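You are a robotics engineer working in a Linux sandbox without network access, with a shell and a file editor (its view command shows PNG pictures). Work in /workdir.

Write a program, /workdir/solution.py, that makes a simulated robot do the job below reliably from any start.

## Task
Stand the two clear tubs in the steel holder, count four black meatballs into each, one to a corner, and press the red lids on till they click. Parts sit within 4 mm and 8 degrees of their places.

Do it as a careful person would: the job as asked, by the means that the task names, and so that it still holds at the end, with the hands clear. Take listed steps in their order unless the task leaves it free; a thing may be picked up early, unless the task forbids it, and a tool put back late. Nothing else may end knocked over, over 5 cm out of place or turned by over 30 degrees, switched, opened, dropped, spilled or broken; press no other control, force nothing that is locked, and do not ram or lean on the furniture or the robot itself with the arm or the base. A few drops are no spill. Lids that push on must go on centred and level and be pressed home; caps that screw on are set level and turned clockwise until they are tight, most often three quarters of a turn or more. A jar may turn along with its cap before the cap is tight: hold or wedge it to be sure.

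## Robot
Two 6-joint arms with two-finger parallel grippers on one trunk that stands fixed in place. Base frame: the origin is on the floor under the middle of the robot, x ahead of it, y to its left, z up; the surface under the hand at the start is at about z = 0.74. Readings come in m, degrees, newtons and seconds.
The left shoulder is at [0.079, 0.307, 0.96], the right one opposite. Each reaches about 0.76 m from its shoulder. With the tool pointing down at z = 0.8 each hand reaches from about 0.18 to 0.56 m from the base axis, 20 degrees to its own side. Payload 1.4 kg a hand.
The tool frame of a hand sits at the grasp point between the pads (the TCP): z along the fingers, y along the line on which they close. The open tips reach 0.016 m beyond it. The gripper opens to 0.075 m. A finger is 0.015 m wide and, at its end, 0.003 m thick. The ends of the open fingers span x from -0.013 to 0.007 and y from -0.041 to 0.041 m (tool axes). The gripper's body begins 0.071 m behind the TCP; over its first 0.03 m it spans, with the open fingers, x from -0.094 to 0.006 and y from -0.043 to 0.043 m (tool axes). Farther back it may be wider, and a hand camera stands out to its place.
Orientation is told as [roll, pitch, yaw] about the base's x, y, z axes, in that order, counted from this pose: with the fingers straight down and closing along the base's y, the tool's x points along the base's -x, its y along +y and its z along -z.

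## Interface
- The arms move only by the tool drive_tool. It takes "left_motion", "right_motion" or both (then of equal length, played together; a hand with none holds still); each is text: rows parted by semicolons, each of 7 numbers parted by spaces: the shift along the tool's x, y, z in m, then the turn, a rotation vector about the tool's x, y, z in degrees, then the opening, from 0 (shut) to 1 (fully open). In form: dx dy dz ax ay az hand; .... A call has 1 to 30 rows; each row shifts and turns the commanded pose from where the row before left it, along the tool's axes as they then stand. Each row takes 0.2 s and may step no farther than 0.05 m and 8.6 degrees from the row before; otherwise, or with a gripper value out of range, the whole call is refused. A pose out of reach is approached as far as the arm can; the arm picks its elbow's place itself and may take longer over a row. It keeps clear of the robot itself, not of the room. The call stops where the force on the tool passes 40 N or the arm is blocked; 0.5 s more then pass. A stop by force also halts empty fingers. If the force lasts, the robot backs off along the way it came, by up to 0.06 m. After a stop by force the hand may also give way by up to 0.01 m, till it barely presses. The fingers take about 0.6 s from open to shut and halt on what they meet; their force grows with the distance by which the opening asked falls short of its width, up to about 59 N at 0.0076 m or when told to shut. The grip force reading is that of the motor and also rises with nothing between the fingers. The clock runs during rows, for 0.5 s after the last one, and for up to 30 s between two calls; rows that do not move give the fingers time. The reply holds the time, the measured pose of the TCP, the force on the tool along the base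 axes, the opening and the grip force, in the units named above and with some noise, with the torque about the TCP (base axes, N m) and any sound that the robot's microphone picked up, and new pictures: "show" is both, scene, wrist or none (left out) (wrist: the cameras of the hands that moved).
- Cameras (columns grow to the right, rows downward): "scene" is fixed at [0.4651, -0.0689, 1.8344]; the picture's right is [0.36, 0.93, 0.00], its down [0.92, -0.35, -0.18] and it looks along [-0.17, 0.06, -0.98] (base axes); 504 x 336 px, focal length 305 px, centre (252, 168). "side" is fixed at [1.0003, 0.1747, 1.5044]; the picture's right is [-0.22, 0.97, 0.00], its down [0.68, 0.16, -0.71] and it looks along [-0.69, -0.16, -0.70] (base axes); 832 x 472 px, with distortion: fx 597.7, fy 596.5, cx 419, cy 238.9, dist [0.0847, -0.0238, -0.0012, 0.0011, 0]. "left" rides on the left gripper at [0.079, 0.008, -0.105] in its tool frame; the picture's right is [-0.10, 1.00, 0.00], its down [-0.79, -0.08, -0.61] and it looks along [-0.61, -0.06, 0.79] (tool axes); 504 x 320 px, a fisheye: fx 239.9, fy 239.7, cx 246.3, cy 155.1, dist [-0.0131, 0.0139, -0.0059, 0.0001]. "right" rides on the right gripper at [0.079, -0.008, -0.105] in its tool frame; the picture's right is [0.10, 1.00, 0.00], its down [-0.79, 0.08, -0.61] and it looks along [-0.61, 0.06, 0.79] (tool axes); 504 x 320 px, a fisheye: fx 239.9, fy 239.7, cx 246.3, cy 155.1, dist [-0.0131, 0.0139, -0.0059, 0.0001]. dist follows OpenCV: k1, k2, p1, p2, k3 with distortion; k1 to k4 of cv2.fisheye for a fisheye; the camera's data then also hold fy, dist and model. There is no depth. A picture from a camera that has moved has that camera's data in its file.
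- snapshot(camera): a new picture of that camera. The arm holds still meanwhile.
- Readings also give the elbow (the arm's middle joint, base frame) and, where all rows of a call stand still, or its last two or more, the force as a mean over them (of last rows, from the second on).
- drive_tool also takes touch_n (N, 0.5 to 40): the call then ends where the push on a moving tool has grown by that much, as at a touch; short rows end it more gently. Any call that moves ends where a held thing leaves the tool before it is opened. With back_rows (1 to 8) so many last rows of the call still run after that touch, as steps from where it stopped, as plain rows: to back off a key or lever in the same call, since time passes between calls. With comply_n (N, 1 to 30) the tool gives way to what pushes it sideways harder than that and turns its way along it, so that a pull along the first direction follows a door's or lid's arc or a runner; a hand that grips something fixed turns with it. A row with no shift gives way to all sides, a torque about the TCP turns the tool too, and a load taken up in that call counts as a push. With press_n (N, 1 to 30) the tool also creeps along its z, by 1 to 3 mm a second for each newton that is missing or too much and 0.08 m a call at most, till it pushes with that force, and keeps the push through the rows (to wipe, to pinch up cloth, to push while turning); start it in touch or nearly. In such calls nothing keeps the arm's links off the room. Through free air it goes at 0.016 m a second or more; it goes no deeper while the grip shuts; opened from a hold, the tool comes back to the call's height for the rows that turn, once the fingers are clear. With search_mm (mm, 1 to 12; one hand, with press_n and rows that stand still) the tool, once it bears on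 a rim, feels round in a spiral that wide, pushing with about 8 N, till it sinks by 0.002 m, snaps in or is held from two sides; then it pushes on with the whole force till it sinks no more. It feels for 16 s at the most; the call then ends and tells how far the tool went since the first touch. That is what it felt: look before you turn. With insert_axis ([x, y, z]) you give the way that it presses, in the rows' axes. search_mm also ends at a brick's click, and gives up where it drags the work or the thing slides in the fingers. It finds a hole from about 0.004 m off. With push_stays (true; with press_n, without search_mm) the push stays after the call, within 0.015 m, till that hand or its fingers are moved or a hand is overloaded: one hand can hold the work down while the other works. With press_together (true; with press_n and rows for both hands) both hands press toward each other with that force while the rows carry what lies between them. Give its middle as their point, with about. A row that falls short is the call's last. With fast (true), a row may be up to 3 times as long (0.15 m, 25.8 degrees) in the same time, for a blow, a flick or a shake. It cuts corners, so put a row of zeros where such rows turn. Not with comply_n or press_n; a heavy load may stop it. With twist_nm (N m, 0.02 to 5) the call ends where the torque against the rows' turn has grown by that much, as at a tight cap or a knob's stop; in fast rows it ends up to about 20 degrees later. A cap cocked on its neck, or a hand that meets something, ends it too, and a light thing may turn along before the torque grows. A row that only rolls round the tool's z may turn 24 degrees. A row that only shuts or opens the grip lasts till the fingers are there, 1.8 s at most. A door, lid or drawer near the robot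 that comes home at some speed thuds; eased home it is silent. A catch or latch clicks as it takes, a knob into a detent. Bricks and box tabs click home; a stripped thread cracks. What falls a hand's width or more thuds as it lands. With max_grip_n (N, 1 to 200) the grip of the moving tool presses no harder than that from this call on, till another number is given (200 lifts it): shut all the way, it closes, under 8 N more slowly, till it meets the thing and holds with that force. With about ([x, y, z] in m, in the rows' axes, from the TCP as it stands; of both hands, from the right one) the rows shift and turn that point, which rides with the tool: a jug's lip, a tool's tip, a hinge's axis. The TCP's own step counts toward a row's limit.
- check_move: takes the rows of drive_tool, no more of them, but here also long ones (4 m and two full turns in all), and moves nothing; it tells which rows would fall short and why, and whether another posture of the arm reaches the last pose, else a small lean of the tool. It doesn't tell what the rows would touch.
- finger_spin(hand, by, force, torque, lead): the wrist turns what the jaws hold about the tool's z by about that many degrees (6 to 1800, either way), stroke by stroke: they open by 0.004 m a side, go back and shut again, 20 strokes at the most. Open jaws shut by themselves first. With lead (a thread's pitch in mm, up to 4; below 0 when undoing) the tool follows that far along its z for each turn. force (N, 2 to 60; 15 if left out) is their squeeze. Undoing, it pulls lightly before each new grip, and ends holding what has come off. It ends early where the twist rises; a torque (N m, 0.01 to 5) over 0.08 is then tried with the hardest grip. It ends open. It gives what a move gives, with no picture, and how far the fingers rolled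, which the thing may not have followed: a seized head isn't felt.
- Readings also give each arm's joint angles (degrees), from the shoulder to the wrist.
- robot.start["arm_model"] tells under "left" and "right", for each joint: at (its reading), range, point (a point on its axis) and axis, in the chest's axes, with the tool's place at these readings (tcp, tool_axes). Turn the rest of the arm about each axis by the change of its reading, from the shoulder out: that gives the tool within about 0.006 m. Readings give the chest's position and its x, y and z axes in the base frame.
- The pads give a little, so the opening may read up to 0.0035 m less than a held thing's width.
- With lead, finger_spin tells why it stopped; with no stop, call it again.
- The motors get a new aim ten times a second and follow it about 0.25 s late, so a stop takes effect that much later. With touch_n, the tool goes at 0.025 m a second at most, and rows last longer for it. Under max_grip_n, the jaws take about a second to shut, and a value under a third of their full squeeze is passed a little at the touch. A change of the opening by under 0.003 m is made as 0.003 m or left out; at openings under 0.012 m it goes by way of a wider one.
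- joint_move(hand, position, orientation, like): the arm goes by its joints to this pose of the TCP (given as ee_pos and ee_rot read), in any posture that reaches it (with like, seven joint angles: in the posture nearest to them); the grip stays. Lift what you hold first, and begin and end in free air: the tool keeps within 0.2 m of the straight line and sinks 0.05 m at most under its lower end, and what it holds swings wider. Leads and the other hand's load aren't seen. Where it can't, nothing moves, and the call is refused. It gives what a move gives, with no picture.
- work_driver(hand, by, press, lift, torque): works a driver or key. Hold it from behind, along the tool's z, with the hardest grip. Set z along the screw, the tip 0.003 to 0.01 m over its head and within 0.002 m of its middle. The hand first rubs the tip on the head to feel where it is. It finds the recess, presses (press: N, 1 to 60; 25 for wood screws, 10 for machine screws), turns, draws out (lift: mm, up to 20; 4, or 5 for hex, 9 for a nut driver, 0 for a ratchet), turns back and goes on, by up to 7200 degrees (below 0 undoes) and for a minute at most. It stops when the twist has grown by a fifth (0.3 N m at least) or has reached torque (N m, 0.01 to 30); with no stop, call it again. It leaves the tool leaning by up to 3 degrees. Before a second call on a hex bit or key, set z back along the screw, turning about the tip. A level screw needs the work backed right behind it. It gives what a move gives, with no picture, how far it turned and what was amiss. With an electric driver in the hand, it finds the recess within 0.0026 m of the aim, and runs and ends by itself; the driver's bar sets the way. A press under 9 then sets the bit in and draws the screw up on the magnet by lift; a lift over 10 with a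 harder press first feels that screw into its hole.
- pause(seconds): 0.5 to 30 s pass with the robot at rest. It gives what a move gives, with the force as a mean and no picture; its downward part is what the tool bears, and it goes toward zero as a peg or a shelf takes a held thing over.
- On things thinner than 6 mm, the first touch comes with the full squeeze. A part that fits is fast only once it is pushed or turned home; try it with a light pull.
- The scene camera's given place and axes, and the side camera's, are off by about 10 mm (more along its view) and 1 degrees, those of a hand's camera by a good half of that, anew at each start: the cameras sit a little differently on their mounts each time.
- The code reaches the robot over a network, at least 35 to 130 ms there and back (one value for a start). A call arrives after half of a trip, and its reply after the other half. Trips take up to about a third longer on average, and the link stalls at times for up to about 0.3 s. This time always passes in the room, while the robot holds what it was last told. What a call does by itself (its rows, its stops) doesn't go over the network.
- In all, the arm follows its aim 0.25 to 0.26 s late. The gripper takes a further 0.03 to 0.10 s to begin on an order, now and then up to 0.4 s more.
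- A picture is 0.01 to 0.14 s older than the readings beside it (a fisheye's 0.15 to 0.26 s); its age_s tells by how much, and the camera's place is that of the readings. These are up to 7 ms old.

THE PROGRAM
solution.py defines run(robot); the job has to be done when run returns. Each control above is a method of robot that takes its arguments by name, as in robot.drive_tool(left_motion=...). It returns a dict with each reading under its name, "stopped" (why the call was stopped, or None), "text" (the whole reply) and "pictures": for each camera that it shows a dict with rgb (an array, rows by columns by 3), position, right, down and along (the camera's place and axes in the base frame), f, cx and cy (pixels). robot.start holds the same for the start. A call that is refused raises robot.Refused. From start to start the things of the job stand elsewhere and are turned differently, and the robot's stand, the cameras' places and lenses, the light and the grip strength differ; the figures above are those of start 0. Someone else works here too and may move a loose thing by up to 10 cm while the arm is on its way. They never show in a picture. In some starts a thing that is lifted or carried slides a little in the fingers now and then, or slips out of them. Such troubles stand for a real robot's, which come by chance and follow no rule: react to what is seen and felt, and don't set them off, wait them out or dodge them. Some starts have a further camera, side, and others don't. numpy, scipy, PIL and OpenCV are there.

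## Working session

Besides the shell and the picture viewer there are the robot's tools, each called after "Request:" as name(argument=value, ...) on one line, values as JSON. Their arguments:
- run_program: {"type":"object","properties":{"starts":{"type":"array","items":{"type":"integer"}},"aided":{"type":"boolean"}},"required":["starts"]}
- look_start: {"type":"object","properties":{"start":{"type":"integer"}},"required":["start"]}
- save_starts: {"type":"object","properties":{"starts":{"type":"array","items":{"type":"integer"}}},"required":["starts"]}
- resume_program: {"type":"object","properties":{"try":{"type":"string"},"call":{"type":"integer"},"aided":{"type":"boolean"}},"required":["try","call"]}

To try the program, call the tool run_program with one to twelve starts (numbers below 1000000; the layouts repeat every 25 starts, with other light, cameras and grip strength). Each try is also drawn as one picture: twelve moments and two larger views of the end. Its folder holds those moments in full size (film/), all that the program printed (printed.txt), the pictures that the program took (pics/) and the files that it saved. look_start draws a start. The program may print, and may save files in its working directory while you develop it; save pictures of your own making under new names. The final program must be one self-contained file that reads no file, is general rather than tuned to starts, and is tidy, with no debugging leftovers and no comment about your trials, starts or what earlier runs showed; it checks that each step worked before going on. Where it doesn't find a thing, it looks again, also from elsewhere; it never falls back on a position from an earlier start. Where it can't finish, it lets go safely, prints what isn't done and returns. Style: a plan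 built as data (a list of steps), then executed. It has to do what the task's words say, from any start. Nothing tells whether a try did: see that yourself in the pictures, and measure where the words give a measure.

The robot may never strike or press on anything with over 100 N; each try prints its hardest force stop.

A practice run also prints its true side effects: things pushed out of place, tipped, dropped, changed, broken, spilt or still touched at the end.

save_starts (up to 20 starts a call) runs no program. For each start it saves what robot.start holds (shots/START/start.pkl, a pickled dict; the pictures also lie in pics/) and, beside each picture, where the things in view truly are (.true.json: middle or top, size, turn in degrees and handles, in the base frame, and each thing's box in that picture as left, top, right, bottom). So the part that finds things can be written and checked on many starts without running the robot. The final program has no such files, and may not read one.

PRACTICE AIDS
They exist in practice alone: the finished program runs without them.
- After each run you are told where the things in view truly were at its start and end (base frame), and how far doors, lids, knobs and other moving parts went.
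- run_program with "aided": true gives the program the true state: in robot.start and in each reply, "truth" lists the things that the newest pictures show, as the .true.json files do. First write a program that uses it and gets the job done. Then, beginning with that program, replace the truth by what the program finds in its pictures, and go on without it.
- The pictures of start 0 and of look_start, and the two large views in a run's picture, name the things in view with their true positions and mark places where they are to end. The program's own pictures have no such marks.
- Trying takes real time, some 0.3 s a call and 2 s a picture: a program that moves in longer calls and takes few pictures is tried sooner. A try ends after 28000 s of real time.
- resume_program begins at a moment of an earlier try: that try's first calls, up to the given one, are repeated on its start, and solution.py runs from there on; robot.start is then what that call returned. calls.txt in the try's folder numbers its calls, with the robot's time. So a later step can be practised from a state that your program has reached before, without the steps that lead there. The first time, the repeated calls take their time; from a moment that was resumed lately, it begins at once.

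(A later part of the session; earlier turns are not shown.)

```bash
cd /workdir; cat src/90_job*
```

```text
# ---------------------------------------------------------------- doing the job

ROUGHLY, LOOSELY, CLOSELY = tolerance(0.035, 0.035, 15, 15), tolerance(0.002, 0.002, 3, 3), tolerance(0.0012, 0.003, 2, 2)
FOR_HOOKING, FOR_DROPPING = tolerance(0.0012, 0.0018, 1.4, 0.9), tolerance(0.0007, 0.0018, 3, 4)
FOR_SPREADING, FOR_ROLLING = tolerance(0.001, 0.002, 4, 7), tolerance(0.0015, 0.002, 4, 7)
AWKWARD = 16                                    # the cost of a grasp beyond which the ball is first rolled nearer
MOST_STROKES, ROLLING_FORCE = 24, 1.0           # for rolling one ball
PRESS_FORCES, HARDEST_PRESS = (12, 22), 29      # on a lid, one after the other till it clicks

# How far a held thing may be from where it is thought to be: level across the fingers, along their closing line
# and upward, then turned about these three axes.
JUST_GRIPPED = np.array([0.002, 0.0005, 0.0005, 0.5 * DEG, 0.5 * DEG, 2 * DEG])
SLID = np.array([0.002, 0.0005, 0.004, 1 * DEG, 5 * DEG, 4 * DEG])


class Setback(Exception):
    """Something did not go as planned; the step is taken up afresh."""


class Worker:
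    """Does the steps of the plan with one arm at a time, the other one parked."""

    def __init__(self, robot):
        self.robot = robot
        self.arms = [Arm(robot, "right"), Arm(robot, "left")]
        self.active, self.bench, self.cameras, self.in_doubt = None, None, {}, False
        self.searches, self.strokes, self.vain_strokes = 0, 0, 0

    # ---- looking

    def fixed_views(self):
        """New pictures of the fixed cameras, with the robot blanked out, in the station frame once that is known."""
        views = []
        for name in ("scene", "side"):
            if name not in self.robot.start["pictures"]:
                continue
            view = View(self.robot.snapshot(camera=name)["pictures"][name])
            view.free = view.free.copy()
            cover(view, view.free, apply(inverse(view.told), list(itertools.product(*zip(*slab(*SHELF)[1:])))), 4)
            for arm in self.arms:
                centres, radii = arm.spheres(arm.links(), arm.opening)
                for centre, radius in zip(apply(inverse(view.told) @ arm.station, centres[0]), radii):
                    cover(view, view.free, centre + square(0, 0, radius + 0.01, radius + 0.01, 0))
            if name not in self.cameras:
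                view.doubt = mount_doubt(view)
                found = self.find_station(view)
                if not found:
                    continue
                self.cameras[name] = inverse(found.pose)
            view.pose, view.doubt = self.cameras[name], spread(0.002, 0.001, 0.2, 0.2)
            views.append(view)
        return views

    def find_station(self, view):
        """The fit of the station to a view in the base frame. The first one founds the station frame."""
        found = find_holder(view, TABLE_HEIGHT + BOARD_THICKNESS, station_edges)
        if found and not self.bench:
            self.bench = Bench(found[0])
            for arm in self.arms:
                arm.station = found[0]
        return found and found[1]

    def look(self, arm, just_gripped=False, again=True):
        """A view of the hand's camera. It tells where the hand is and how it holds its load."""
        view = arm.view()
        whole = view.free.copy()
        if arm.held and arm.held.kind != "tub":
            cover(view, view.free, apply(inverse(arm.mount) @ arm.hold, outline_points(arm.held.kind)), 5)
        fit = self.bench.register(view)
        if fit:
            arm.learn_place(view, fit)
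        elif again:
            arm.send([], 1, show="wrist")
            return self.look(arm, just_gripped, False)
        view.placed, view.free = bool(fit), whole
        if arm.held and arm.held.kind == "ball":
            self.see_held_ball(arm, view, just_gripped)
        elif arm.held and just_gripped:
            self.see_load(arm, view, JUST_GRIPPED, SURE[arm.held.kind] - 0.05)
        elif arm.held and arm.held.kind == "lid":
            self.see_load(arm, view, SLID, 0.8, least=0.003)
        return view

    def see_held_ball(self, arm, view, just_gripped):
        """Finds the ball between the fingers. When just gripped it still lies on the ground, which tells its depth."""
        centre = (arm.pose @ arm.hold)[:3, 3]
        if just_gripped:
            score, where = best_ball(view, np.r_[centre[:2], arm.held.pose[2, 3]], 0.004, circle_score)
            centre = steadied(view.eye, where[:3, 3], centre) if score > 0.3 else centre
        else:
            centre = slid_ball(view, centre, unit(np.cross(arm.pose[:3, 1], UP)))
        arm.hold[:3, 3] = apply(inverse(arm.pose), centre)

    def see_load(self, arm, view, play, support, least=0.0):
        """Finds the held tub or lid, given this much play; a shift of under least is put down to the picture."""
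        kind, up, mask = arm.held.kind, arm.pose[2, :3], view.free.copy()
        if kind == "lid":
            reds = [apply(thing.pose, outline_points(kind)) for thing in self.bench.things() if thing.kind == kind]
            label = apply(self.bench.holder, square(*LABEL, PLATE_TOP))
            for points in [np.linspace(label[:2], label[:1:-1], 5).reshape(-1, 3), *reds]:
                if view.sees(points).any():
                    cover(view, mask, apply(inverse(view.pose), points), 3)
        level = pose(proper([np.cross([0, 1, 0], up), [0, 1, 0], up]), apply(arm.hold, HANDLING[kind].height * UP))
        to_thing = carry_over(inverse(arm.hold) @ level)
        doubt = to_thing @ np.diag(play ** 2) @ to_thing.T
        fit = fit_edges(view, EDGES[kind], inverse(arm.mount) @ arm.hold, doubt, mask=mask, tries=30)
        if fit.count >= 4 and fit.support > support and np.linalg.norm((arm.mount @ fit.pose - arm.hold)[:3, 3]) >= least:
            arm.hold = arm.mount @ fit.pose

    def viewpoint(self, arm, point, farther=0.0, avoid=(), steep=False):
        """The cost and posture of the best place to see the point from, in another turn than the poses to avoid."""
        goals = hand_poses(point, VIEW_POINT + farther * unit(VIEW_POINT - arm.mount[:3, 3]))
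        wanted = 0.02 if arm.ready else 0.05
        costs, links = pose_costs(self.bench, arm, goals, arm.opening, arm.held, wanted, load_spheres(arm))
        costs += way_costs(arm.links(), links) + steep * 35 * (1 - unit((goals @ arm.mount)[:, :3, 3] - point)[:, 2])
        for other in avoid:
            costs += 6 * np.maximum(goals[:, :3, 1] @ other[:3, 1] - 0.6, 0) / 0.4
        return costs.min(), links[costs.argmin()]

    def peer(self, arm, point, **wishes):
        """Moves the hand to where its camera sees the point well, and looks."""
        cost, links = self.viewpoint(arm, point, **wishes)
        if not cost < 70:
            raise Setback("no place to look from")
        self.travel(arm, links)
        return self.look(arm)

    def survey(self, thorough=False):
        """Takes stock from the fixed cameras and, if thorough, from a hand's camera all round the board."""
        views = []
        if thorough:
            self.searches += 1
            for x, y in square(*BOARD[:2], 0.11, 0.13, 0)[:, :2]:
                arm = self.arms[int(apply(self.bench.station, [x, y, 0])[1] > 0.03)]
                self.take_turn(arm)
                views.append(self.peer(arm, np.array([x, y, 0]), farther=0.06 + 0.03 * (self.searches % 3)))
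        self.take_turn(None)
        fixed = self.fixed_views()
        for view in fixed[:1]:
            self.bench.follow_holder(view)
        self.bench.take_stock(fixed + [view for view in views if view.placed])

    def take_bearings(self):
        """After a mishap: looks anew at the whole bench and into the open pockets."""
        arm, self.in_doubt = self.active, False
        self.survey()
        if arm and not arm.held:
            self.take_turn(arm)
            for pocket in self.bench.pockets:
                if not pocket.lid:
                    self.inspect(arm, pocket)

    # ---- moving

    def mishap(self, text):
        self.in_doubt = True
        return Setback(text)

    def check(self, arm, stopped):
        """Raises a setback if the load has left the hand or the move was cut short."""
        if arm.held and arm.opening < HANDLING[arm.held.kind].width - 0.006:
            lost, arm.held = arm.held, None
            raise self.mishap(f"the {lost.kind} slipped out")
        if stopped and stopped != FELL_SHORT:
            raise self.mishap(f"the {arm.hand} arm {stopped.split(';')[0]}")

    def expect(self, arm, goal, within):
        if np.abs(arm.miss(goal) / within).max() > 1:
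            raise Setback(f"the {arm.hand} hand does not get to its place")

    def travel(self, arm, end, show=True):
        postures = route(self.bench, arm, end) if self.bench else [arm.links(), end]
        self.check(arm, arm.follow(np.concatenate([arm.arc(a, b) for a, b in zip(postures, postures[1:])]), show=show))

    def travel_to(self, arm, goal):
        links, room = arm.reach(goal)
        if room[0] < -1 * DEG:
            raise Setback("a pose on the way is out of reach")
        self.travel(arm, links[0])
        self.expect(arm, goal, ROUGHLY)

    def glide(self, arm, goal, speed=0.08, **options):
        self.check(arm, arm.glide(goal, speed, **options))

    def trim(self, arm, goal, within, tries=7):
        there = arm.trim(goal, within, tries)
        self.check(arm, arm.stopped)
        return there

    def park(self, arm):
        self.travel(arm, np.r_[PARKED[:5], np.clip(arm.links()[5], -1, 1)], show=False)

    def take_turn(self, arm):
        """Parks the arm at work and, unless arm is None, gets that one ready."""
        if self.active and self.active is not arm:
            self.park(self.active)
        self.active = arm
        if arm and not arm.ready:
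            self.calibrate(arm)

    def calibrate(self, arm):
        """Learns how the camera sits on the hand and where the hand truly is, from three sides of the holder."""
        views, poses, mounted = [], [], False
        for farther in (0.13, 0.10, 0.07, 0.13, 0.16, 0.10, 0.13):
            view = self.peer(arm, apply(self.bench.holder, [0, -0.02, 0]), farther=farther, avoid=poses[-2:])
            if not mounted:
                mounted = arm.find_mount()
                view = self.look(arm)
            poses.append(arm.pose)
            views += [view] * view.placed
            if len(views) == 3:
                arm.ready = True
                self.bench.map_pile(views)
                return
        raise Setback(f"the {arm.hand} camera does not find the holder")

    # ---- taking things

    def best_grasp(self, things, arms, target):
        options = [grasp._replace(cost=grasp.cost + 2.0 * (arm is not self.active) + 1.5 * (not arm.ready))
                   for arm in arms if things for grasp in grasps(self.bench, arm, things, target)]
        return min((grasp for grasp in options if grasp.cost < 80), key=lambda grasp: grasp.cost, default=None)

    def choose(self, kind, target):
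        """The best grasp of any loose thing of the kind, with its arm ready; searches if none is known."""
        for search in (None, False, True):
            if search is not None:
                self.survey(search)
            while True:
                things = [thing for thing in self.bench.loose if thing.kind == kind]
                grasp = self.best_grasp(things, self.arms, target)
                if kind == "ball" and (not grasp or grasp.cost > AWKWARD) and self.coax(things):
                    continue
                if not grasp:
                    break
                was_ready = grasp.arm.ready
                self.take_turn(grasp.arm)
                if was_ready:
                    return grasp
        raise Setback(f"no {kind} is found within reach")

    def coax(self, balls):
        """Rolls one of these balls, which lie too far off or too near a wall, a little way out; tells whether it did."""
        pairs = [(arm, ball) for arm in self.arms for ball in balls if self.strokes < MOST_STROKES]
        pairs.sort(key=lambda pair: hardship(self.bench, *pair, pair[1].pose[:3, 3]) + 15 * (pair[0] is not self.active))
        for arm, ball in pairs[:len(balls) + 1]:
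            way = easier_way(self.bench, arm, ball)
            if way is not None and best_stroke(self.bench, arm, ball, way).cost < 50:
                self.strokes += 1
                self.take_turn(arm)
                self.roll(arm, ball, way)
                self.survey()
                stayed = any(distance(ball.pose, other.pose) < 0.004 for other in self.bench.loose)
                self.vain_strokes = min(self.vain_strokes + 1, 3) if stayed else 0
                return True
        return False

    def roll(self, arm, ball, way):
        """Draws the shut fingertips lightly over the ball's crown. Little else is in view there, so the ball places the hand."""
        stroke = best_stroke(self.bench, arm, ball, way)
        start = ball.pose @ stroke.start
        if arm.opening > 0.003:
            arm.set_fingers(0, 15)
        self.travel_to(arm, raised(start, 0.035))
        score, seen = apparent_ball(arm.view(), ball.pose[:3, 3])
        if score < SURE["ball"]:
            self.bench.forget(ball)
            raise Setback("the ball is not where it was seen")
        arm.local = pose(None, ball.pose[:3, 3] - seen)
        self.glide(arm, raised(start, 0.008), 0.05)
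        self.trim(arm, raised(start, 0.008), FOR_ROLLING, 4)
        self.expect(arm, raised(start, 0.008), 3 * FOR_ROLLING)
        give = min(ROLLING_FORCE * np.sum(arm.slopes()[2] ** 2 / STIFFNESS), 0.006)
        start = raised(start, -0.003 - give - 0.0015 * self.vain_strokes)
        for goal in (start, raised(start, stroke.length, way)):
            self.glide(arm, goal, 0.02, free=False)
        self.rise(arm, 0.04)

    def sight(self, arm, thing, span):
        """Looks at the thing and at what lies round it."""
        kinds = {other.kind for other in self.bench.loose} if span > 0.05 else {thing.kind}
        if thing not in self.bench.refresh(self.look(arm), thing, span, kinds):
            self.bench.forget(thing)
            raise Setback(f"the {thing.kind} is not where it was seen")

    def fetch(self, kind, target):
        """Has a thing of the kind in hand, gripped so that it can be set on the target; returns the arm."""
        for arm in self.arms:
            if arm.held:
                self.take_turn(arm)
                if arm.held.kind == kind:
                    return arm
                self.put_back(arm)
        grasp, handling = self.choose(kind, target), HANDLING[kind]
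        arm, thing = grasp.arm, grasp.thing

        def goal(height=0.0):
            return raised(thing.pose @ grasp.hold, height, thing.pose[:3, 2])

        for _ in range(4):
            if abs(arm.opening - grasp.opening) > 0.003:
                arm.set_fingers(grasp.opening)
            self.travel_to(arm, goal(HOVER))
            self.sight(arm, thing, 0.12)
            grasp = self.best_grasp([thing], [arm], target)
            if not grasp:
                thing.score -= 0.3
                raise Setback(f"the {kind} is out of reach")
            if np.abs(arm.miss(goal(HOVER)) / tolerance(0.015, 0.02, 12, 16)).max() < 1:
                break
        if abs(arm.opening - grasp.opening) > 0.003:
            arm.set_fingers(grasp.opening)
        self.glide(arm, goal(handling.clear), show=True)
        self.sight(arm, thing, 0.03)
        self.trim(arm, goal(handling.clear), CLOSELY)
        self.expect(arm, goal(handling.clear), 3 * CLOSELY)
        self.glide(arm, goal(), 0.05)
        if arm.miss(goal())[2] < -0.007:
            self.glide(arm, goal(handling.clear))
            raise Setback(f"the fingers came down on the {kind}")
        self.trim(arm, goal(), LOOSELY, 3)
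        arm.set_fingers(0, handling.force, show="wrist")
        if abs(arm.opening - handling.width) > 0.005:
            arm.set_fingers(grasp.opening)
            self.glide(arm, goal(HOVER))
            self.bench.vain.append((kind, thing.pose))
            raise Setback(f"the fingers missed the {kind}")
        self.bench.loose.remove(thing)
        arm.held, arm.hold = thing, inverse(arm.pose) @ thing.pose
        arm.hold[1, 3] -= apply(arm.hold, handling.height * UP)[1]
        self.look(arm, just_gripped=True)
        self.glide(arm, goal(0.035))
        return arm

    # ---- setting things down

    def bring(self, arm, goal, within):
        """Brings the load to the tool pose that goal() gives for the present hold, by turns looking and correcting."""
        self.travel_to(arm, raised(goal(), 0.02))
        if not self.look(arm).placed:
            raise self.mishap("the holder is not where it was seen")
        self.glide(arm, goal(), 0.06, show=True)
        for left in range(4, -1, -1):
            self.look(arm)
            near = np.abs(arm.miss(goal()) / within).max() < 2.5
            if self.trim(arm, goal(), within, 6):
                if near:
                    return
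            elif left:
                self.rise(arm, 0.008)
                self.glide(arm, goal(), 0.04, show=True)
        self.expect(arm, goal(), 2 * within)

    def pick_pose(self, arm, goals, opening, extra=0.0, wanted=0.008):
        """Which of these tool poses suits best to set the load down from; puts the load back if none will do."""
        costs, links = pose_costs(self.bench, arm, goals, opening, wanted=wanted, rise=0.025)
        costs += extra + way_costs(arm.links(), links)
        if not costs.min() < 120:
            self.put_back(arm)
            raise Setback("the place is out of reach with this grip")
        return costs.argmin()

    def hook(self, arm, target):
        """Sets the tub or lid in hand on the target, corner first; returns the tool pose as a function of the stage."""
        stages, opening = HOOKING[arm.held.kind], HANDLING[arm.held.kind].openings[0]
        options = list(itertools.product(quarters(target), square(0, 0, 1, 1, 0)))
        first, last = (np.array([hooked(target, *option, stage) for option in options]) @ inverse(arm.hold)
                       for stage in (stages[0], stages[-1]))
        option = options[self.pick_pose(arm, first, opening, pose_costs(self.bench, arm, last, opening)[0])]

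        def goal(stage=stages[0]):
            return hooked(target, *option, stage) @ inverse(arm.hold)

        self.bring(arm, goal, FOR_HOOKING)
        arm.clicked = False
        for stage in stages[1:]:
            self.glide(arm, goal(stage), 0.02, free=False, show=stage is stages[-1])
        return goal

    def rise(self, arm, height):
        self.glide(arm, raised(arm.pose, height), 0.06)

    def let_go(self, arm, opening, height=0.03):
        thing, arm.held = arm.held, None
        thing.pose = arm.pose @ arm.hold
        arm.set_fingers(opening)
        self.rise(arm, height)
        return thing

    def put_back(self, arm, home=None):
        """Sets the load down on a free spot, as near as may be to the point home or to where it was taken from."""
        home = arm.held.pose[:3, 3] if home is None else home
        spots, opening = free_spots(self.bench, arm.held), HANDLING[arm.held.kind].openings[-1]
        goals = spots @ inverse(arm.hold)
        costs, links = pose_costs(self.bench, arm, raised(goals, 0.005), opening, load=load_spheres(arm), rise=0.035)
        costs += way_costs(arm.links(), links) + 25 * np.linalg.norm(spots[:, :3, 3] - home, axis=1)
        if not np.isfinite(costs.min()):
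            raise Setback(f"there is no place to put the {arm.held.kind} down")
        spot = spots[costs.argmin()]
        self.travel_to(arm, raised(spot @ inverse(arm.hold), 0.03))
        self.look(arm)
        self.glide(arm, spot @ inverse(arm.hold), 0.04, free=False)
        arm.relax()
        self.bench.loose.append(self.let_go(arm, opening))

    def inspect(self, arm, pocket, corner=None):
        """Looks into a pocket: whether a tub stands there and which corners hold a ball. What is amiss gets more looks."""
        views, poses = [], []
        for _ in range(3):
            view = self.peer(arm, self.bench.middle(pocket), avoid=poses, steep=bool(pocket.tub))
            poses.append(arm.pose)
            views += [view] * view.placed
            if view.placed and not pocket.tub and len(views) > 1:
                self.bench.see_tub(views, pocket)
            if view.placed and pocket.tub:
                self.bench.see_balls(view, pocket)
                if corner is None or corner in pocket.balls:
                    return

    def measure(self, pocket):
        """Looks into a tub from as straight above as either hand can."""
        costs = [self.viewpoint(arm, self.bench.middle(pocket), steep=True)[0] + 2 * (arm is not self.active) for arm in self.arms]
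        self.take_turn(self.arms[np.argmin(costs)])
        self.inspect(self.active, pocket)
        pocket.measured = True

    def seat(self, pocket):
        seat = self.bench.seat(pocket)
        arm = self.fetch("tub", seat)
        self.hook(arm, seat)
        self.look(arm)
        if (arm.pose @ arm.hold)[2, 3] > seat[2, 3] + 0.005:
            self.rise(arm, 0.02)
            self.put_back(arm)
            raise Setback("the tub caught on the holder")
        arm.relax()
        self.let_go(arm, FULL_OPENING)
        self.inspect(arm, pocket)
        if not pocket.tub:
            raise self.mishap("the tub does not stand in the holder")

    def fill(self, pocket, corner):
        """Drops a ball into the corner. One that could only be taken with a far leaning hand is first laid down nearer."""
        target = pose(None, pocket.cell(corner))
        arm = self.fetch("ball", target)
        if lean_of(arm.pose) > STEEP_LEAN:
            self.put_back(arm, arm.shoulder() + 0.42 * unit(target[:3, 3] - arm.shoulder()))
            arm = self.fetch("ball", target)
        opening = arm.opening + 0.008

        def goals():
            return drop_poses(arm, pocket.cell(0.98 * np.array(corner)), pocket.rim()[2, 3], opening, arm.hold[:3, 3])

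        tipped = np.arccos(np.clip((goals() @ arm.hold)[:, 2, 2], -1, 1))
        best = self.pick_pose(arm, goals(), opening, tipping_cost(tipped), 0.004)
        self.bring(arm, lambda: goals()[best], FOR_DROPPING)
        self.let_go(arm, opening, 0.015)
        self.inspect(arm, pocket, corner)
        if corner not in pocket.balls:
            raise self.mishap("the ball does not lie in its corner")

    def spread(self, pocket):
        """Moves a ball that lies too far in out to its corner: the shut fingertips dip into the tub's middle and open."""
        if not pocket.measured:
            self.measure(pocket)
        if not pocket.astray():
            return
        corner = pocket.astray()[0]
        goals = spread_poses(pocket, corner)
        costs = np.array([pose_costs(self.bench, arm, goals, 0, wanted=0.0035, rise=0.025)[0] + 4 * (arm is not self.active)
                          for arm in self.arms])
        if not costs.min() < 60:
            raise Setback("there is no room for the fingertips")
        which, best = np.unravel_index(costs.argmin(), costs.shape)
        arm = self.arms[which]
        self.take_turn(arm)
        arm.set_fingers(0, 15)
        self.bring(arm, lambda: goals[best], FOR_SPREADING)
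        outward = max(pocket.offset(corner).mean() - 0.0006, -0.001) + 0.0004 * min(pocket.pushes[corner], 4)
        widest = spread_opening(arm, arm.pose, pocket.cell(corner + outward * np.sign(corner)))
        for opening in (*np.arange(widest, 0.0033, -0.0033)[2::-1], 0):
            arm.set_fingers(opening, 15)
        pocket.pushes[corner] += 1
        pocket.measured = False
        self.rise(arm, 0.03)
        self.measure(pocket)
        if pocket.astray():
            raise Setback("a ball lies off its place")

    def close(self, pocket):
        arm = self.fetch("lid", pocket.rim())
        goal, stopped = self.hook(arm, pocket.rim()), None
        for force in PRESS_FORCES:
            if not arm.clicked and not stopped:
                stopped = arm.push(goal((-0.002, 0, -0.005)), -force * UP)
        if not arm.clicked:
            arm.press(HARDEST_PRESS)
        arm.relax()
        self.check(arm, None)
        if not arm.clicked:
            self.rise(arm, 0.025)
            if len(arm.shunned) % 2:
                self.put_back(arm)
            raise Setback("the lid did not click")
        pocket.lid = arm.held
        self.let_go(arm, HANDLING["lid"].openings[0])

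    # ---- the plan

    def find_bench(self):
        """Parks both arms and finds the station with the fixed cameras or, failing that, from high up with a hand's."""
        for arm in self.arms:
            arm.sync()
            self.park(arm)
        self.fixed_views()
        for (arm, side), (x, y) in itertools.product(zip(self.arms, (-1, 1)), ((0.34, 0.2), (0.42, 0.1), (0.34, 0.05))):
            if not self.bench:
                if self.active not in (None, arm):
                    self.park(self.active)
                self.active = arm
                self.travel_to(arm, pose(turn([0, -15 * DEG, 0]) @ TOOL_DOWN, (x, side * y, 0.98)))
                self.find_station(arm.view())
        if not self.bench:
            raise Setback("the holder is not found")
        self.survey()

    def state(self, step):
        """Whether the step is done, and whether what it builds on is."""
        if step.action == "find_bench" or not self.bench:
            return bool(self.bench), step.action == "find_bench"
        pocket = self.bench.pockets[step.pocket]
        return {"seat": (pocket.tub, True), "fill": (step.corner in pocket.balls, pocket.tub and not pocket.lid),
                "spread": ((pocket.measured or pocket.lid) and not pocket.astray(), pocket.balls and not pocket.lid),
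                "close": (pocket.lid, len(pocket.balls) == len(CORNERS))}[step.action]

    def do(self, step):
        self.strokes = 0
        for arm in self.arms:
            arm.shunned = []
        for _ in range(step.attempts):
            try:
                if self.in_doubt and self.bench:
                    self.take_bearings()
                done, due = self.state(step)
                if done or not due:
                    return
                arguments = [] if step.pocket is None else [self.bench.pockets[step.pocket]]
                getattr(self, step.action)(*arguments, *[step.corner] * bool(step.corner))
            except (Setback, self.robot.Refused) as setback:
                print(f"{step.text}: {setback}")
                if self.active:
                    self.active.shunned.append(self.active.links())

    def withdraw(self):
        """Puts down whatever is still held and takes the hands clear."""
        for _ in range(3):
            try:
                for arm in self.arms:
                    if arm.held:
                        self.take_turn(arm)
                        self.put_back(arm)
                return self.take_turn(None)
            except (Setback, self.robot.Refused) as setback:
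                print(f"withdraw: {setback}")


Step = namedtuple("Step", "text action attempts pocket corner", defaults=(None, None))


def filling(k):
    """The steps that fill tub k, diagonal by diagonal."""
    steps = []
    for n, corner in enumerate(CORNERS):
        steps += [Step(f"put ball {n + 1} into tub {k + 1}", "fill", 10, k, corner)]
        steps += [Step(f"see that {n + 1} balls sit in the corners of tub {k + 1}", "spread", 7, k)] * (n % 2)
    return steps


PLAN = [Step("find the things", "find_bench", 5),
        *(Step(f"stand tub {k + 1} in the holder", "seat", 10, k) for k in (0, 1)),
        *filling(0), *filling(1),
        *(Step(f"press the lid onto tub {k + 1}", "close", 10, k) for k in (0, 1))]


def run(robot):
    worker = Worker(robot)
    for step in PLAN:
        worker.do(step)
    worker.withdraw()
    for step in PLAN:
        if not worker.state(step)[0]:
            print("not done:", step.text)
```

```bash
cd /workdir; sed -n 272,325p src/60_arm.py; cat src/70_bench.py
```

```text
        """A joint that has just moved trails its aim by its droop and friction; learns both from what is left over."""
        extra = aim - self.angles - self.droop - self.friction(self.angles) * heading
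        extra = np.clip(extra, -2 * SLIP, 2 * SLIP) * (driven & (moved | (extra * heading > 1.5 * SLIP)))
        self.droop = np.clip(self.droop + 0.15 * extra, DROOP - 0.6 * DEG, DROOP + 0.6 * DEG)
        self.more_friction = np.clip(self.more_friction + 0.08 * extra * heading, -0.25 * FRICTION, 0.25 * FRICTION)

    def lifted(self, links, height):
        """A posture with the hand this much higher: straight up where the arm reaches, else swung up from the shoulder."""
        higher, room = self.reach(pose(None, height * UP) @ self.tools(links), links)
        if room[0] > 6 * DEG:
            return higher[0]
        return links + np.eye(6)[1] * height / self.chain.forward(links)[1][0, 2, 1]

    def line(self, start, goal, speed):
        """Link angles, one set a row, that take the hand straight from the posture start toward the goal, as far as it reaches."""
        origin = self.tools(start)[0]
        shift, rotation = goal[:3, 3] - origin[:3, 3], turn_of(goal[:3, :3] @ origin[:3, :3].T)
        shares = eased(max(np.linalg.norm(shift) / speed, np.linalg.norm(rotation) / (25 * DEG)))
        links, room = self.reach([pose(turn(s * rotation) @ origin[:3, :3], origin[:3, 3] + s * shift) for s in shares], start)
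        count = np.cumprod(room > -1.5 * DEG).sum()
        return links[:count] if count else start[None]

    def arc(self, start, end):
        """Link angles, one set a row, that take all joints evenly from one posture to another."""
        tools = self.tools(np.linspace(start, end, 9))
        steps = np.array([six_of(inverse(a) @ b) for a, b in zip(tools, tools[1:])])
        shift, rotation = np.linalg.norm(steps.reshape(-1, 2, 3), axis=2).sum(0)
        return start + np.outer(eased(max(shift / 0.18, rotation / (36 * DEG))), end - start)

    def glide(self, goal, speed=0.08, **options):
        return self.follow(self.line(self.links(), goal, speed), **options)

    def miss(self, goal):
        """The shift and turn that would bring the hand to the goal, along the station's axes."""
        now = self.pose
        return np.r_[goal[:3, 3] - now[:3, 3], turn_of(goal[:3, :3] @ now[:3, :3].T)]

    def trim(self, goal, within, tries=7):
        """Brings the hand within the six tolerances of the goal, stirring as few joints as will do; tells whether it is."""
        nearest, reachable = np.inf, self.reach(goal, self.links())[1][0] > -1 * DEG
        for left in range(tries * reachable, -1, -1):
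            miss, slopes = self.miss(goal) / within, self.slopes() / within[:, None]
            nearest = min(nearest, np.abs(miss).max())
            if nearest < 1 or np.abs(miss).max() > 2 * nearest + 2 or not left:
                break
            choices = []
            for chosen in np.array(list(itertools.product((0, 1), repeat=6)))[1:]:
                part = slopes * chosen
                step = np.linalg.solve(part.T @ part + np.eye(6) * (0.3 / DEG) ** 2, part.T @ miss)
                least = SLIP - np.abs(self.errors[6:12] * (np.sign(step) - self.slack))
                step = np.sign(step) * np.maximum(np.abs(step), np.maximum(least, 0.05 * DEG)) * chosen
                choices.append((np.sum((miss - slopes @ step) ** 2) + np.sum((0.42 * SLIP * part) ** 2), step))
            step = min(choices, key=lambda choice: choice[0])[1]
            rows = 1 + int(np.abs(step).max() / (1.2 * DEG))
# ---------------------------------------------------------------- what is known of the things

COUNTS = {"tub": 2, "lid": 2, "ball": 8}
HALF_SIZES = {"tub": TUB_HALF, "lid": LID_HALF, "ball": BALL_RADIUS}
SURE = {"tub": 0.5, "lid": 0.6, "ball": 0.5}    # the support of an edge fit that shows a thing is there
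VOXEL, PILE_HEIGHT = 0.008, 0.15
WORK_REGION = (*BOARD[:2], WORK_RANGE)


def outline_points(kind):
    """Points in a thing's own frame whose hull encloses it."""
    half = HALF_SIZES[kind]
    if kind == "ball":
        return half * unit(np.array(list(itertools.product((-1, 0, 1), repeat=3)))) * 1.1
    top = square(0, 0, half, half, TUB_HEIGHT) if kind == "tub" else square(0, 0, KNOB_RADIUS, KNOB_RADIUS, LID_HEIGHT)
    return np.r_[square(0, 0, half, half, 0), square(0, 0, half, half, LID_PLATE), top]


class Thing:
    """A tub, lid or ball: its pose in the station frame and how surely it has been seen (over 1: from close by)."""

    def __init__(self, kind, where, score):
        self.kind, self.pose, self.score = kind, where, score

    def boxes(self):
        half = HALF_SIZES[self.kind]
        if self.kind == "tub":
            return fence((0, 0, half, half), TUB_WALL, TUB_HEIGHT, self.pose)
        if self.kind == "lid":
            return [slab((0, 0, size, size), 0, top, self.pose) for size, top in ((half, LID_PLATE), (KNOB_RADIUS, LID_HEIGHT))]
        return [slab((0, 0, 0.8 * half, 0.8 * half), -0.8 * half, 0.8 * half, self.pose)]


class Pocket:
    """One of the holder's two places and what has been put there."""

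    def __init__(self, place):
        self.place = flat(*place, PLATE_TOP)
        self.tub, self.lid, self.balls = None, None, {}
        self.measured = False                   # whether the balls were last seen from about straight above
        self.pushes = dict.fromkeys(CORNERS, 0)

    def cell(self, corner):
        return apply(self.tub.pose, [*corner, TUB_WALL + BALL_REST])

    def rim(self):
        return self.tub.pose @ flat(0, 0, TUB_HEIGHT)

    def offset(self, corner):
        """How far out from its place the corner's ball lies, toward each of its two walls."""
        return (apply(inverse(self.tub.pose), self.balls[corner].pose[:3, 3])[:2] - corner) * np.sign(corner)

    def astray(self):
        """The corners whose ball lies too far in, the worst first. Outward, the walls keep it near enough."""
        gaps = {corner: np.linalg.norm(self.offset(corner)) for corner in self.balls}
        return [corner for corner in sorted(gaps, key=gaps.get, reverse=True)
                if gaps[corner] > max(0.0026, np.linalg.norm(np.maximum(self.offset(corner), 0)) + 0.0005)]


class Bench:
    """The things on the table, in the station frame, and the room that they leave."""

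    def __init__(self, station):
        self.station, self.holder = station, np.eye(4)
        self.pockets = [Pocket(place) for place in POCKETS]
        self.loose, self.vain = [], []
        self.pile_points = field((*BOARD[:2], 0.5), VOXEL, z=-BOARD_THICKNESS)[:, :, None] + np.outer(
            np.arange(0.5, 2 * PILE_HEIGHT / VOXEL), VOXEL * UP)
        self.pile_seen, self.pile_carved = np.zeros((2, *self.pile_points.shape[:3]), bool)
        self.pile_gaps = np.ones(self.pile_seen.shape)

    def things(self, without=None):
        placed = [thing for pocket in self.pockets for thing in (pocket.tub, pocket.lid, *pocket.balls.values()) if thing]
        return [thing for thing in self.loose + placed if thing is not without]

    def seat(self, pocket):
        return self.holder @ pocket.place

    def middle(self, pocket):
        return apply(self.seat(pocket), TUB_HEIGHT / 2 * UP)

    def is_placed(self, where):
        return any(pocket.tub and distance(pocket.tub.pose, where) < 0.04 for pocket in self.pockets)

    # ---- room

    def gaps(self, centres, radii, without=None):
        """For each set of spheres: its gap to each hard thing, and its gap to the pile of cloth."""
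        things = self.things(without)
        boxes = [slab(BOARD, -0.1, 0), slab((0, 0, 2, 2), -0.1, -BOARD_THICKNESS), slab(*SHELF, inverse(self.station)),
                 *fence(TRAY, TRAY_WALL, TRAY_RIM), *holder_boxes(self.holder)]
        gaps = [np.linalg.norm(centres - thing.pose[:3, 3], axis=-1) - BALL_RADIUS for thing in things if thing.kind == "ball"]
        for frame, low, high in boxes + [box for thing in things if thing.kind != "ball" for box in thing.boxes()]:
            over = np.abs(apply(inverse(frame), centres) - (low + high) / 2) - (high - low) / 2
            gaps.append(np.linalg.norm(np.maximum(over, 0), axis=-1) + np.minimum(over.max(-1), 0))
        cells = np.moveaxis(centres - self.pile_points[0, 0, 0], -1, 0) / VOXEL
        soft = ndimage.map_coordinates(self.pile_gaps, cells, order=1, mode="nearest")
        return (np.array(gaps) - radii).min(-1).T, (soft - radii).min(-1)

    def map_pile(self, views):
        """Bounds the pile of cloth: it can only be where no view shows anything else, and its sides slope."""
        for view in views:
            coloured = red_mask(view, 0.2) | (view.tint > 0.16) & (view.value > 50)
            coloured = ndimage.binary_fill_holes(cv2.morphologyEx(coloured.astype(np.uint8), cv2.MORPH_CLOSE, np.ones((7, 7))))
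            pixels = view.project(self.pile_points)
            seen = view.sample(view.free, pixels) > 0.99
            inside = view.sample(coloured.astype(np.float32), pixels) > 0.01
            self.pile_seen |= seen & inside
            self.pile_carved |= seen & ~inside
        solid = np.cumprod(~self.pile_carved[..., 1:], axis=2).astype(bool)
        foot = solid[..., 0] & self.pile_seen[..., 1] & (outside(BOARD, self.pile_points[:, :, 0]) > -0.02)
        for lid in self.things():
            if lid.kind == "lid" and lid.score > 0.8:
                foot &= np.linalg.norm(self.pile_points[:, :, 0, :2] - lid.pose[:2, 3], axis=-1) > 0.055
        patches = ndimage.label(foot)[0]
        foot &= np.bincount(patches.ravel())[patches] * VOXEL ** 2 > 0.002
        foot = ndimage.binary_dilation(foot, iterations=20, mask=solid[..., 0] & ~self.pile_seen[..., 1])
        slope = 0.025 + 1.6 * VOXEL * ndimage.distance_transform_edt(foot)
        heights = np.minimum(np.minimum((solid.sum(2) + 1) * VOXEL, slope), PILE_HEIGHT) * foot
        inside = self.pile_points[..., 2] + BOARD_THICKNESS < heights[..., None]
        if inside.any():
            self.pile_gaps = VOXEL * np.where(inside, 0.5 - ndimage.distance_transform_edt(inside),
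                                              ndimage.distance_transform_edt(~inside) - 0.5)

    # ---- seeing

    def blinds(self, frame, kinds=("lid", "ball"), without=None):
        """The boxes of the holder and of things of these kinds, which hide what lies behind them, as seen from a frame."""
        boxes = holder_boxes(self.holder) + [box for thing in self.things(without) if thing.kind in kinds for box in thing.boxes()]
        return [(inverse(frame) @ at, low, high) for at, low, high in boxes]

    def register(self, view):
        """A fit of the station's edges to a view, or None where too little of it shows."""
        guesses = [(inverse(view.pose), view.doubt)]
        if np.trace(view.doubt[3:, 3:]) > (2.2 * DEG) ** 2:
            back, seen = carry_over(self.holder), inverse(view.pose) @ self.holder
            pins = [pin_to_label(view, seen, doubt_at(view, self.holder), pair)
                    for ends in label_ends(view, PLATE_TOP) for pair in (ends, ends[::-1])]
            guesses = [(seen @ inverse(self.holder), back @ doubt @ back.T) for seen, doubt, surprise in pins if surprise < 30]
        fits = [fit_edges(view, lambda eye: station_edges(eye, self.holder), *guess, self.blinds(np.eye(4))) for guess in guesses]
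        return max((fit for fit in fits if fit.count >= 15 and fit.support > 0.55), key=lambda fit: fit.score, default=None)

    def fit(self, view, kind, guess, doubt):
        """Fits a thing's edges near a guessed pose; the result's pose is in the station frame."""
        fit = fit_edges(view, EDGES[kind], inverse(view.pose) @ guess, doubt, self.blinds(guess, ()), tries=30)
        return fit._replace(pose=view.pose @ fit.pose)

    def fit_loose(self, view, kind, where):
        """The support and pose of the best fit of a tub or lid that lies at about this place in any of the ways it can."""
        ways = resting(where, HALF_SIZES[kind], self.holder)
        ways += [way for pocket in self.pockets for way in askew(self.seat(pocket))
                 if kind == "tub" and distance(way[0], where) < 0.008]
        fits = [self.fit(view, kind, guess, doubt + doubt_at(view, guess)) for guess, doubt in ways]
        fit = max(fits, key=lambda fit: fit.support * min(fit.count, 8))
        return fit.support * (fit.count >= 4), fit.pose

    def candidates(self, view, kind, region):
        """(score, pose) of what may be a loose thing of the kind in a close view, the likeliest first."""
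        found, known = find(kind, [view], region, self.holder), [thing.pose for thing in self.loose if thing.kind == kind]
        if kind == "ball":
            found += [(2.0, at) for at in known if np.linalg.norm(at[:2, 3] - region[:2]) < region[2] and view.sees(at[:3, 3])]
            found = thin_out([trace_ball(view, at[:3, 3], self.holder) for _, at in thin_out(found, 0.012)[:24]], 1.6 * BALL_RADIUS)
        found.sort(key=lambda pair: -pair[0] - 0.25 * any(distance(at, pair[1]) < 0.6 * HALF_SIZES[kind] for at in known))
        return [pair for pair in found if not self.is_placed(pair[1])][:2 * COUNTS[kind]]

    def take_stock(self, views, kinds=COUNTS):
        """Lists anew the loose things that the views show from afar."""
        for kind in kinds:
            found = [(score - 0.25 * sum(k == kind and distance(where, at) < 0.02 for k, at in self.vain), where)
                     for score, where in find(kind, views, WORK_REGION, self.holder) if not self.is_placed(where)]
            wanted = COUNTS[kind] - sum({"tub": bool(p.tub), "lid": bool(p.lid), "ball": len(p.balls)}[kind] for p in self.pockets)
            found = thin_out([pair for pair in found if pair[0] > 0.2], 1.5 * HALF_SIZES[kind])[:wanted]
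            self.loose = [thing for thing in self.loose if thing.kind != kind] + [Thing(kind, at, score) for score, at in found]
        self.map_pile(views)

    def refresh(self, view, target, span, kinds):
        """Brings the loose things round a target up to date from a close view; returns those that it shows."""
        middle, shown = target.pose[:3, 3], []
        for kind in kinds:
            half, known = HALF_SIZES[kind], [thing for thing in self.loose if thing.kind == kind]
            for score, where in self.candidates(view, kind, (*middle[:2], span)):
                ray = unit(where[:3, 3] - view.eye)
                gaps = [np.linalg.norm(np.cross(thing.pose[:3, 3] - view.eye, ray)) for thing in known]
                thing = known[np.argmin(gaps)] if min(gaps, default=1) < 1.2 * half else Thing(kind, where, 0)
                if thing in shown:
                    continue
                support, where = (score, where) if kind == "ball" else self.fit_loose(view, kind, where)
                if support > SURE[kind] and score + support > (1.0 if thing in known else 1.25):
                    if thing is target or -ray[2] > 0.62:
                        if kind == "ball":
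                            where = pose(None, steadied(view.eye, where[:3, 3], thing.pose[:3, 3]))
                        thing.pose, thing.score = where, 1 + support
                        if thing not in known:
                            known.append(thing)
                            self.loose.append(thing)
                    shown.append(thing)
        for thing in list(self.loose):
            points = apply(thing.pose, outline_points(thing.kind))
            if (thing.kind in kinds and thing not in shown and distance(thing.pose, target.pose) < 0.8 * span
                    and view.sees(points).all() and not hidden(points[-1], view.eye, self.blinds(np.eye(4), without=thing))):
                thing.score -= 0.4
                if thing.score < 0.3:
                    self.loose.remove(thing)
        return shown

    def forget(self, thing):
        """Notes that a thing wasn't to be had where it seemed to lie."""
        self.vain.append((thing.kind, thing.pose))
        self.loose = [other for other in self.loose if other is not thing]

    def see_tub(self, views, pocket):
        """Takes from close views whether a tub stands in the pocket. One that hangs askew in it counts as loose."""
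        seat = self.seat(pocket)
        ways = [(seat, spread(0.0012, 0.0005, 0.5, 1.0)), *askew(seat)]
        supports = np.array([np.mean([self.fit(view, "tub", *way).support for view in views]) for way in ways])
        best = (supports - 0.04 * (np.arange(len(ways)) > 0)).argmax()
        if supports[best] > SURE["tub"] - 0.07:
            self.loose = [thing for thing in self.loose if distance(thing.pose, seat) > 0.03]
            if best:
                self.loose.append(Thing("tub", ways[best][0], 1.5))
            else:
                pocket.tub = Thing("tub", seat, 2.0)

    def see_balls(self, view, pocket):
        """Takes from a close view which corners of a seated tub hold a ball, and where just they and the tub are."""
        for corner in CORNERS:
            score, where = best_ball(view, pocket.cell(0.92 * np.array(corner)), 0.007, near_ball)
            if score > SURE["ball"]:
                pocket.balls[corner] = Thing("ball", where, 1 + score)
        seat, centres = self.seat(pocket), [ball.pose[:3, 3] for ball in pocket.balls.values()]
        pocket.tub.pose = seat @ pose(None, tub_shift(view, seat, centres, holder_boxes(self.holder)))
        pocket.measured = unit(view.eye - seat[:3, 3])[2] > np.cos(22 * DEG)

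    def follow_holder(self, view):
        """Finds the holder anew and, if it has been shifted, moves what stands in it along."""
        found = find_holder(view, 0.0, holder_edges)
        if found and np.abs(apply(found[0], square(*PLATE, 0)) - apply(self.holder, square(*PLATE, 0))).max() > 0.005:
            for thing in set(self.things()) - set(self.loose):
                thing.pose = found[0] @ inverse(self.holder) @ thing.pose
            self.holder = found[0]
```

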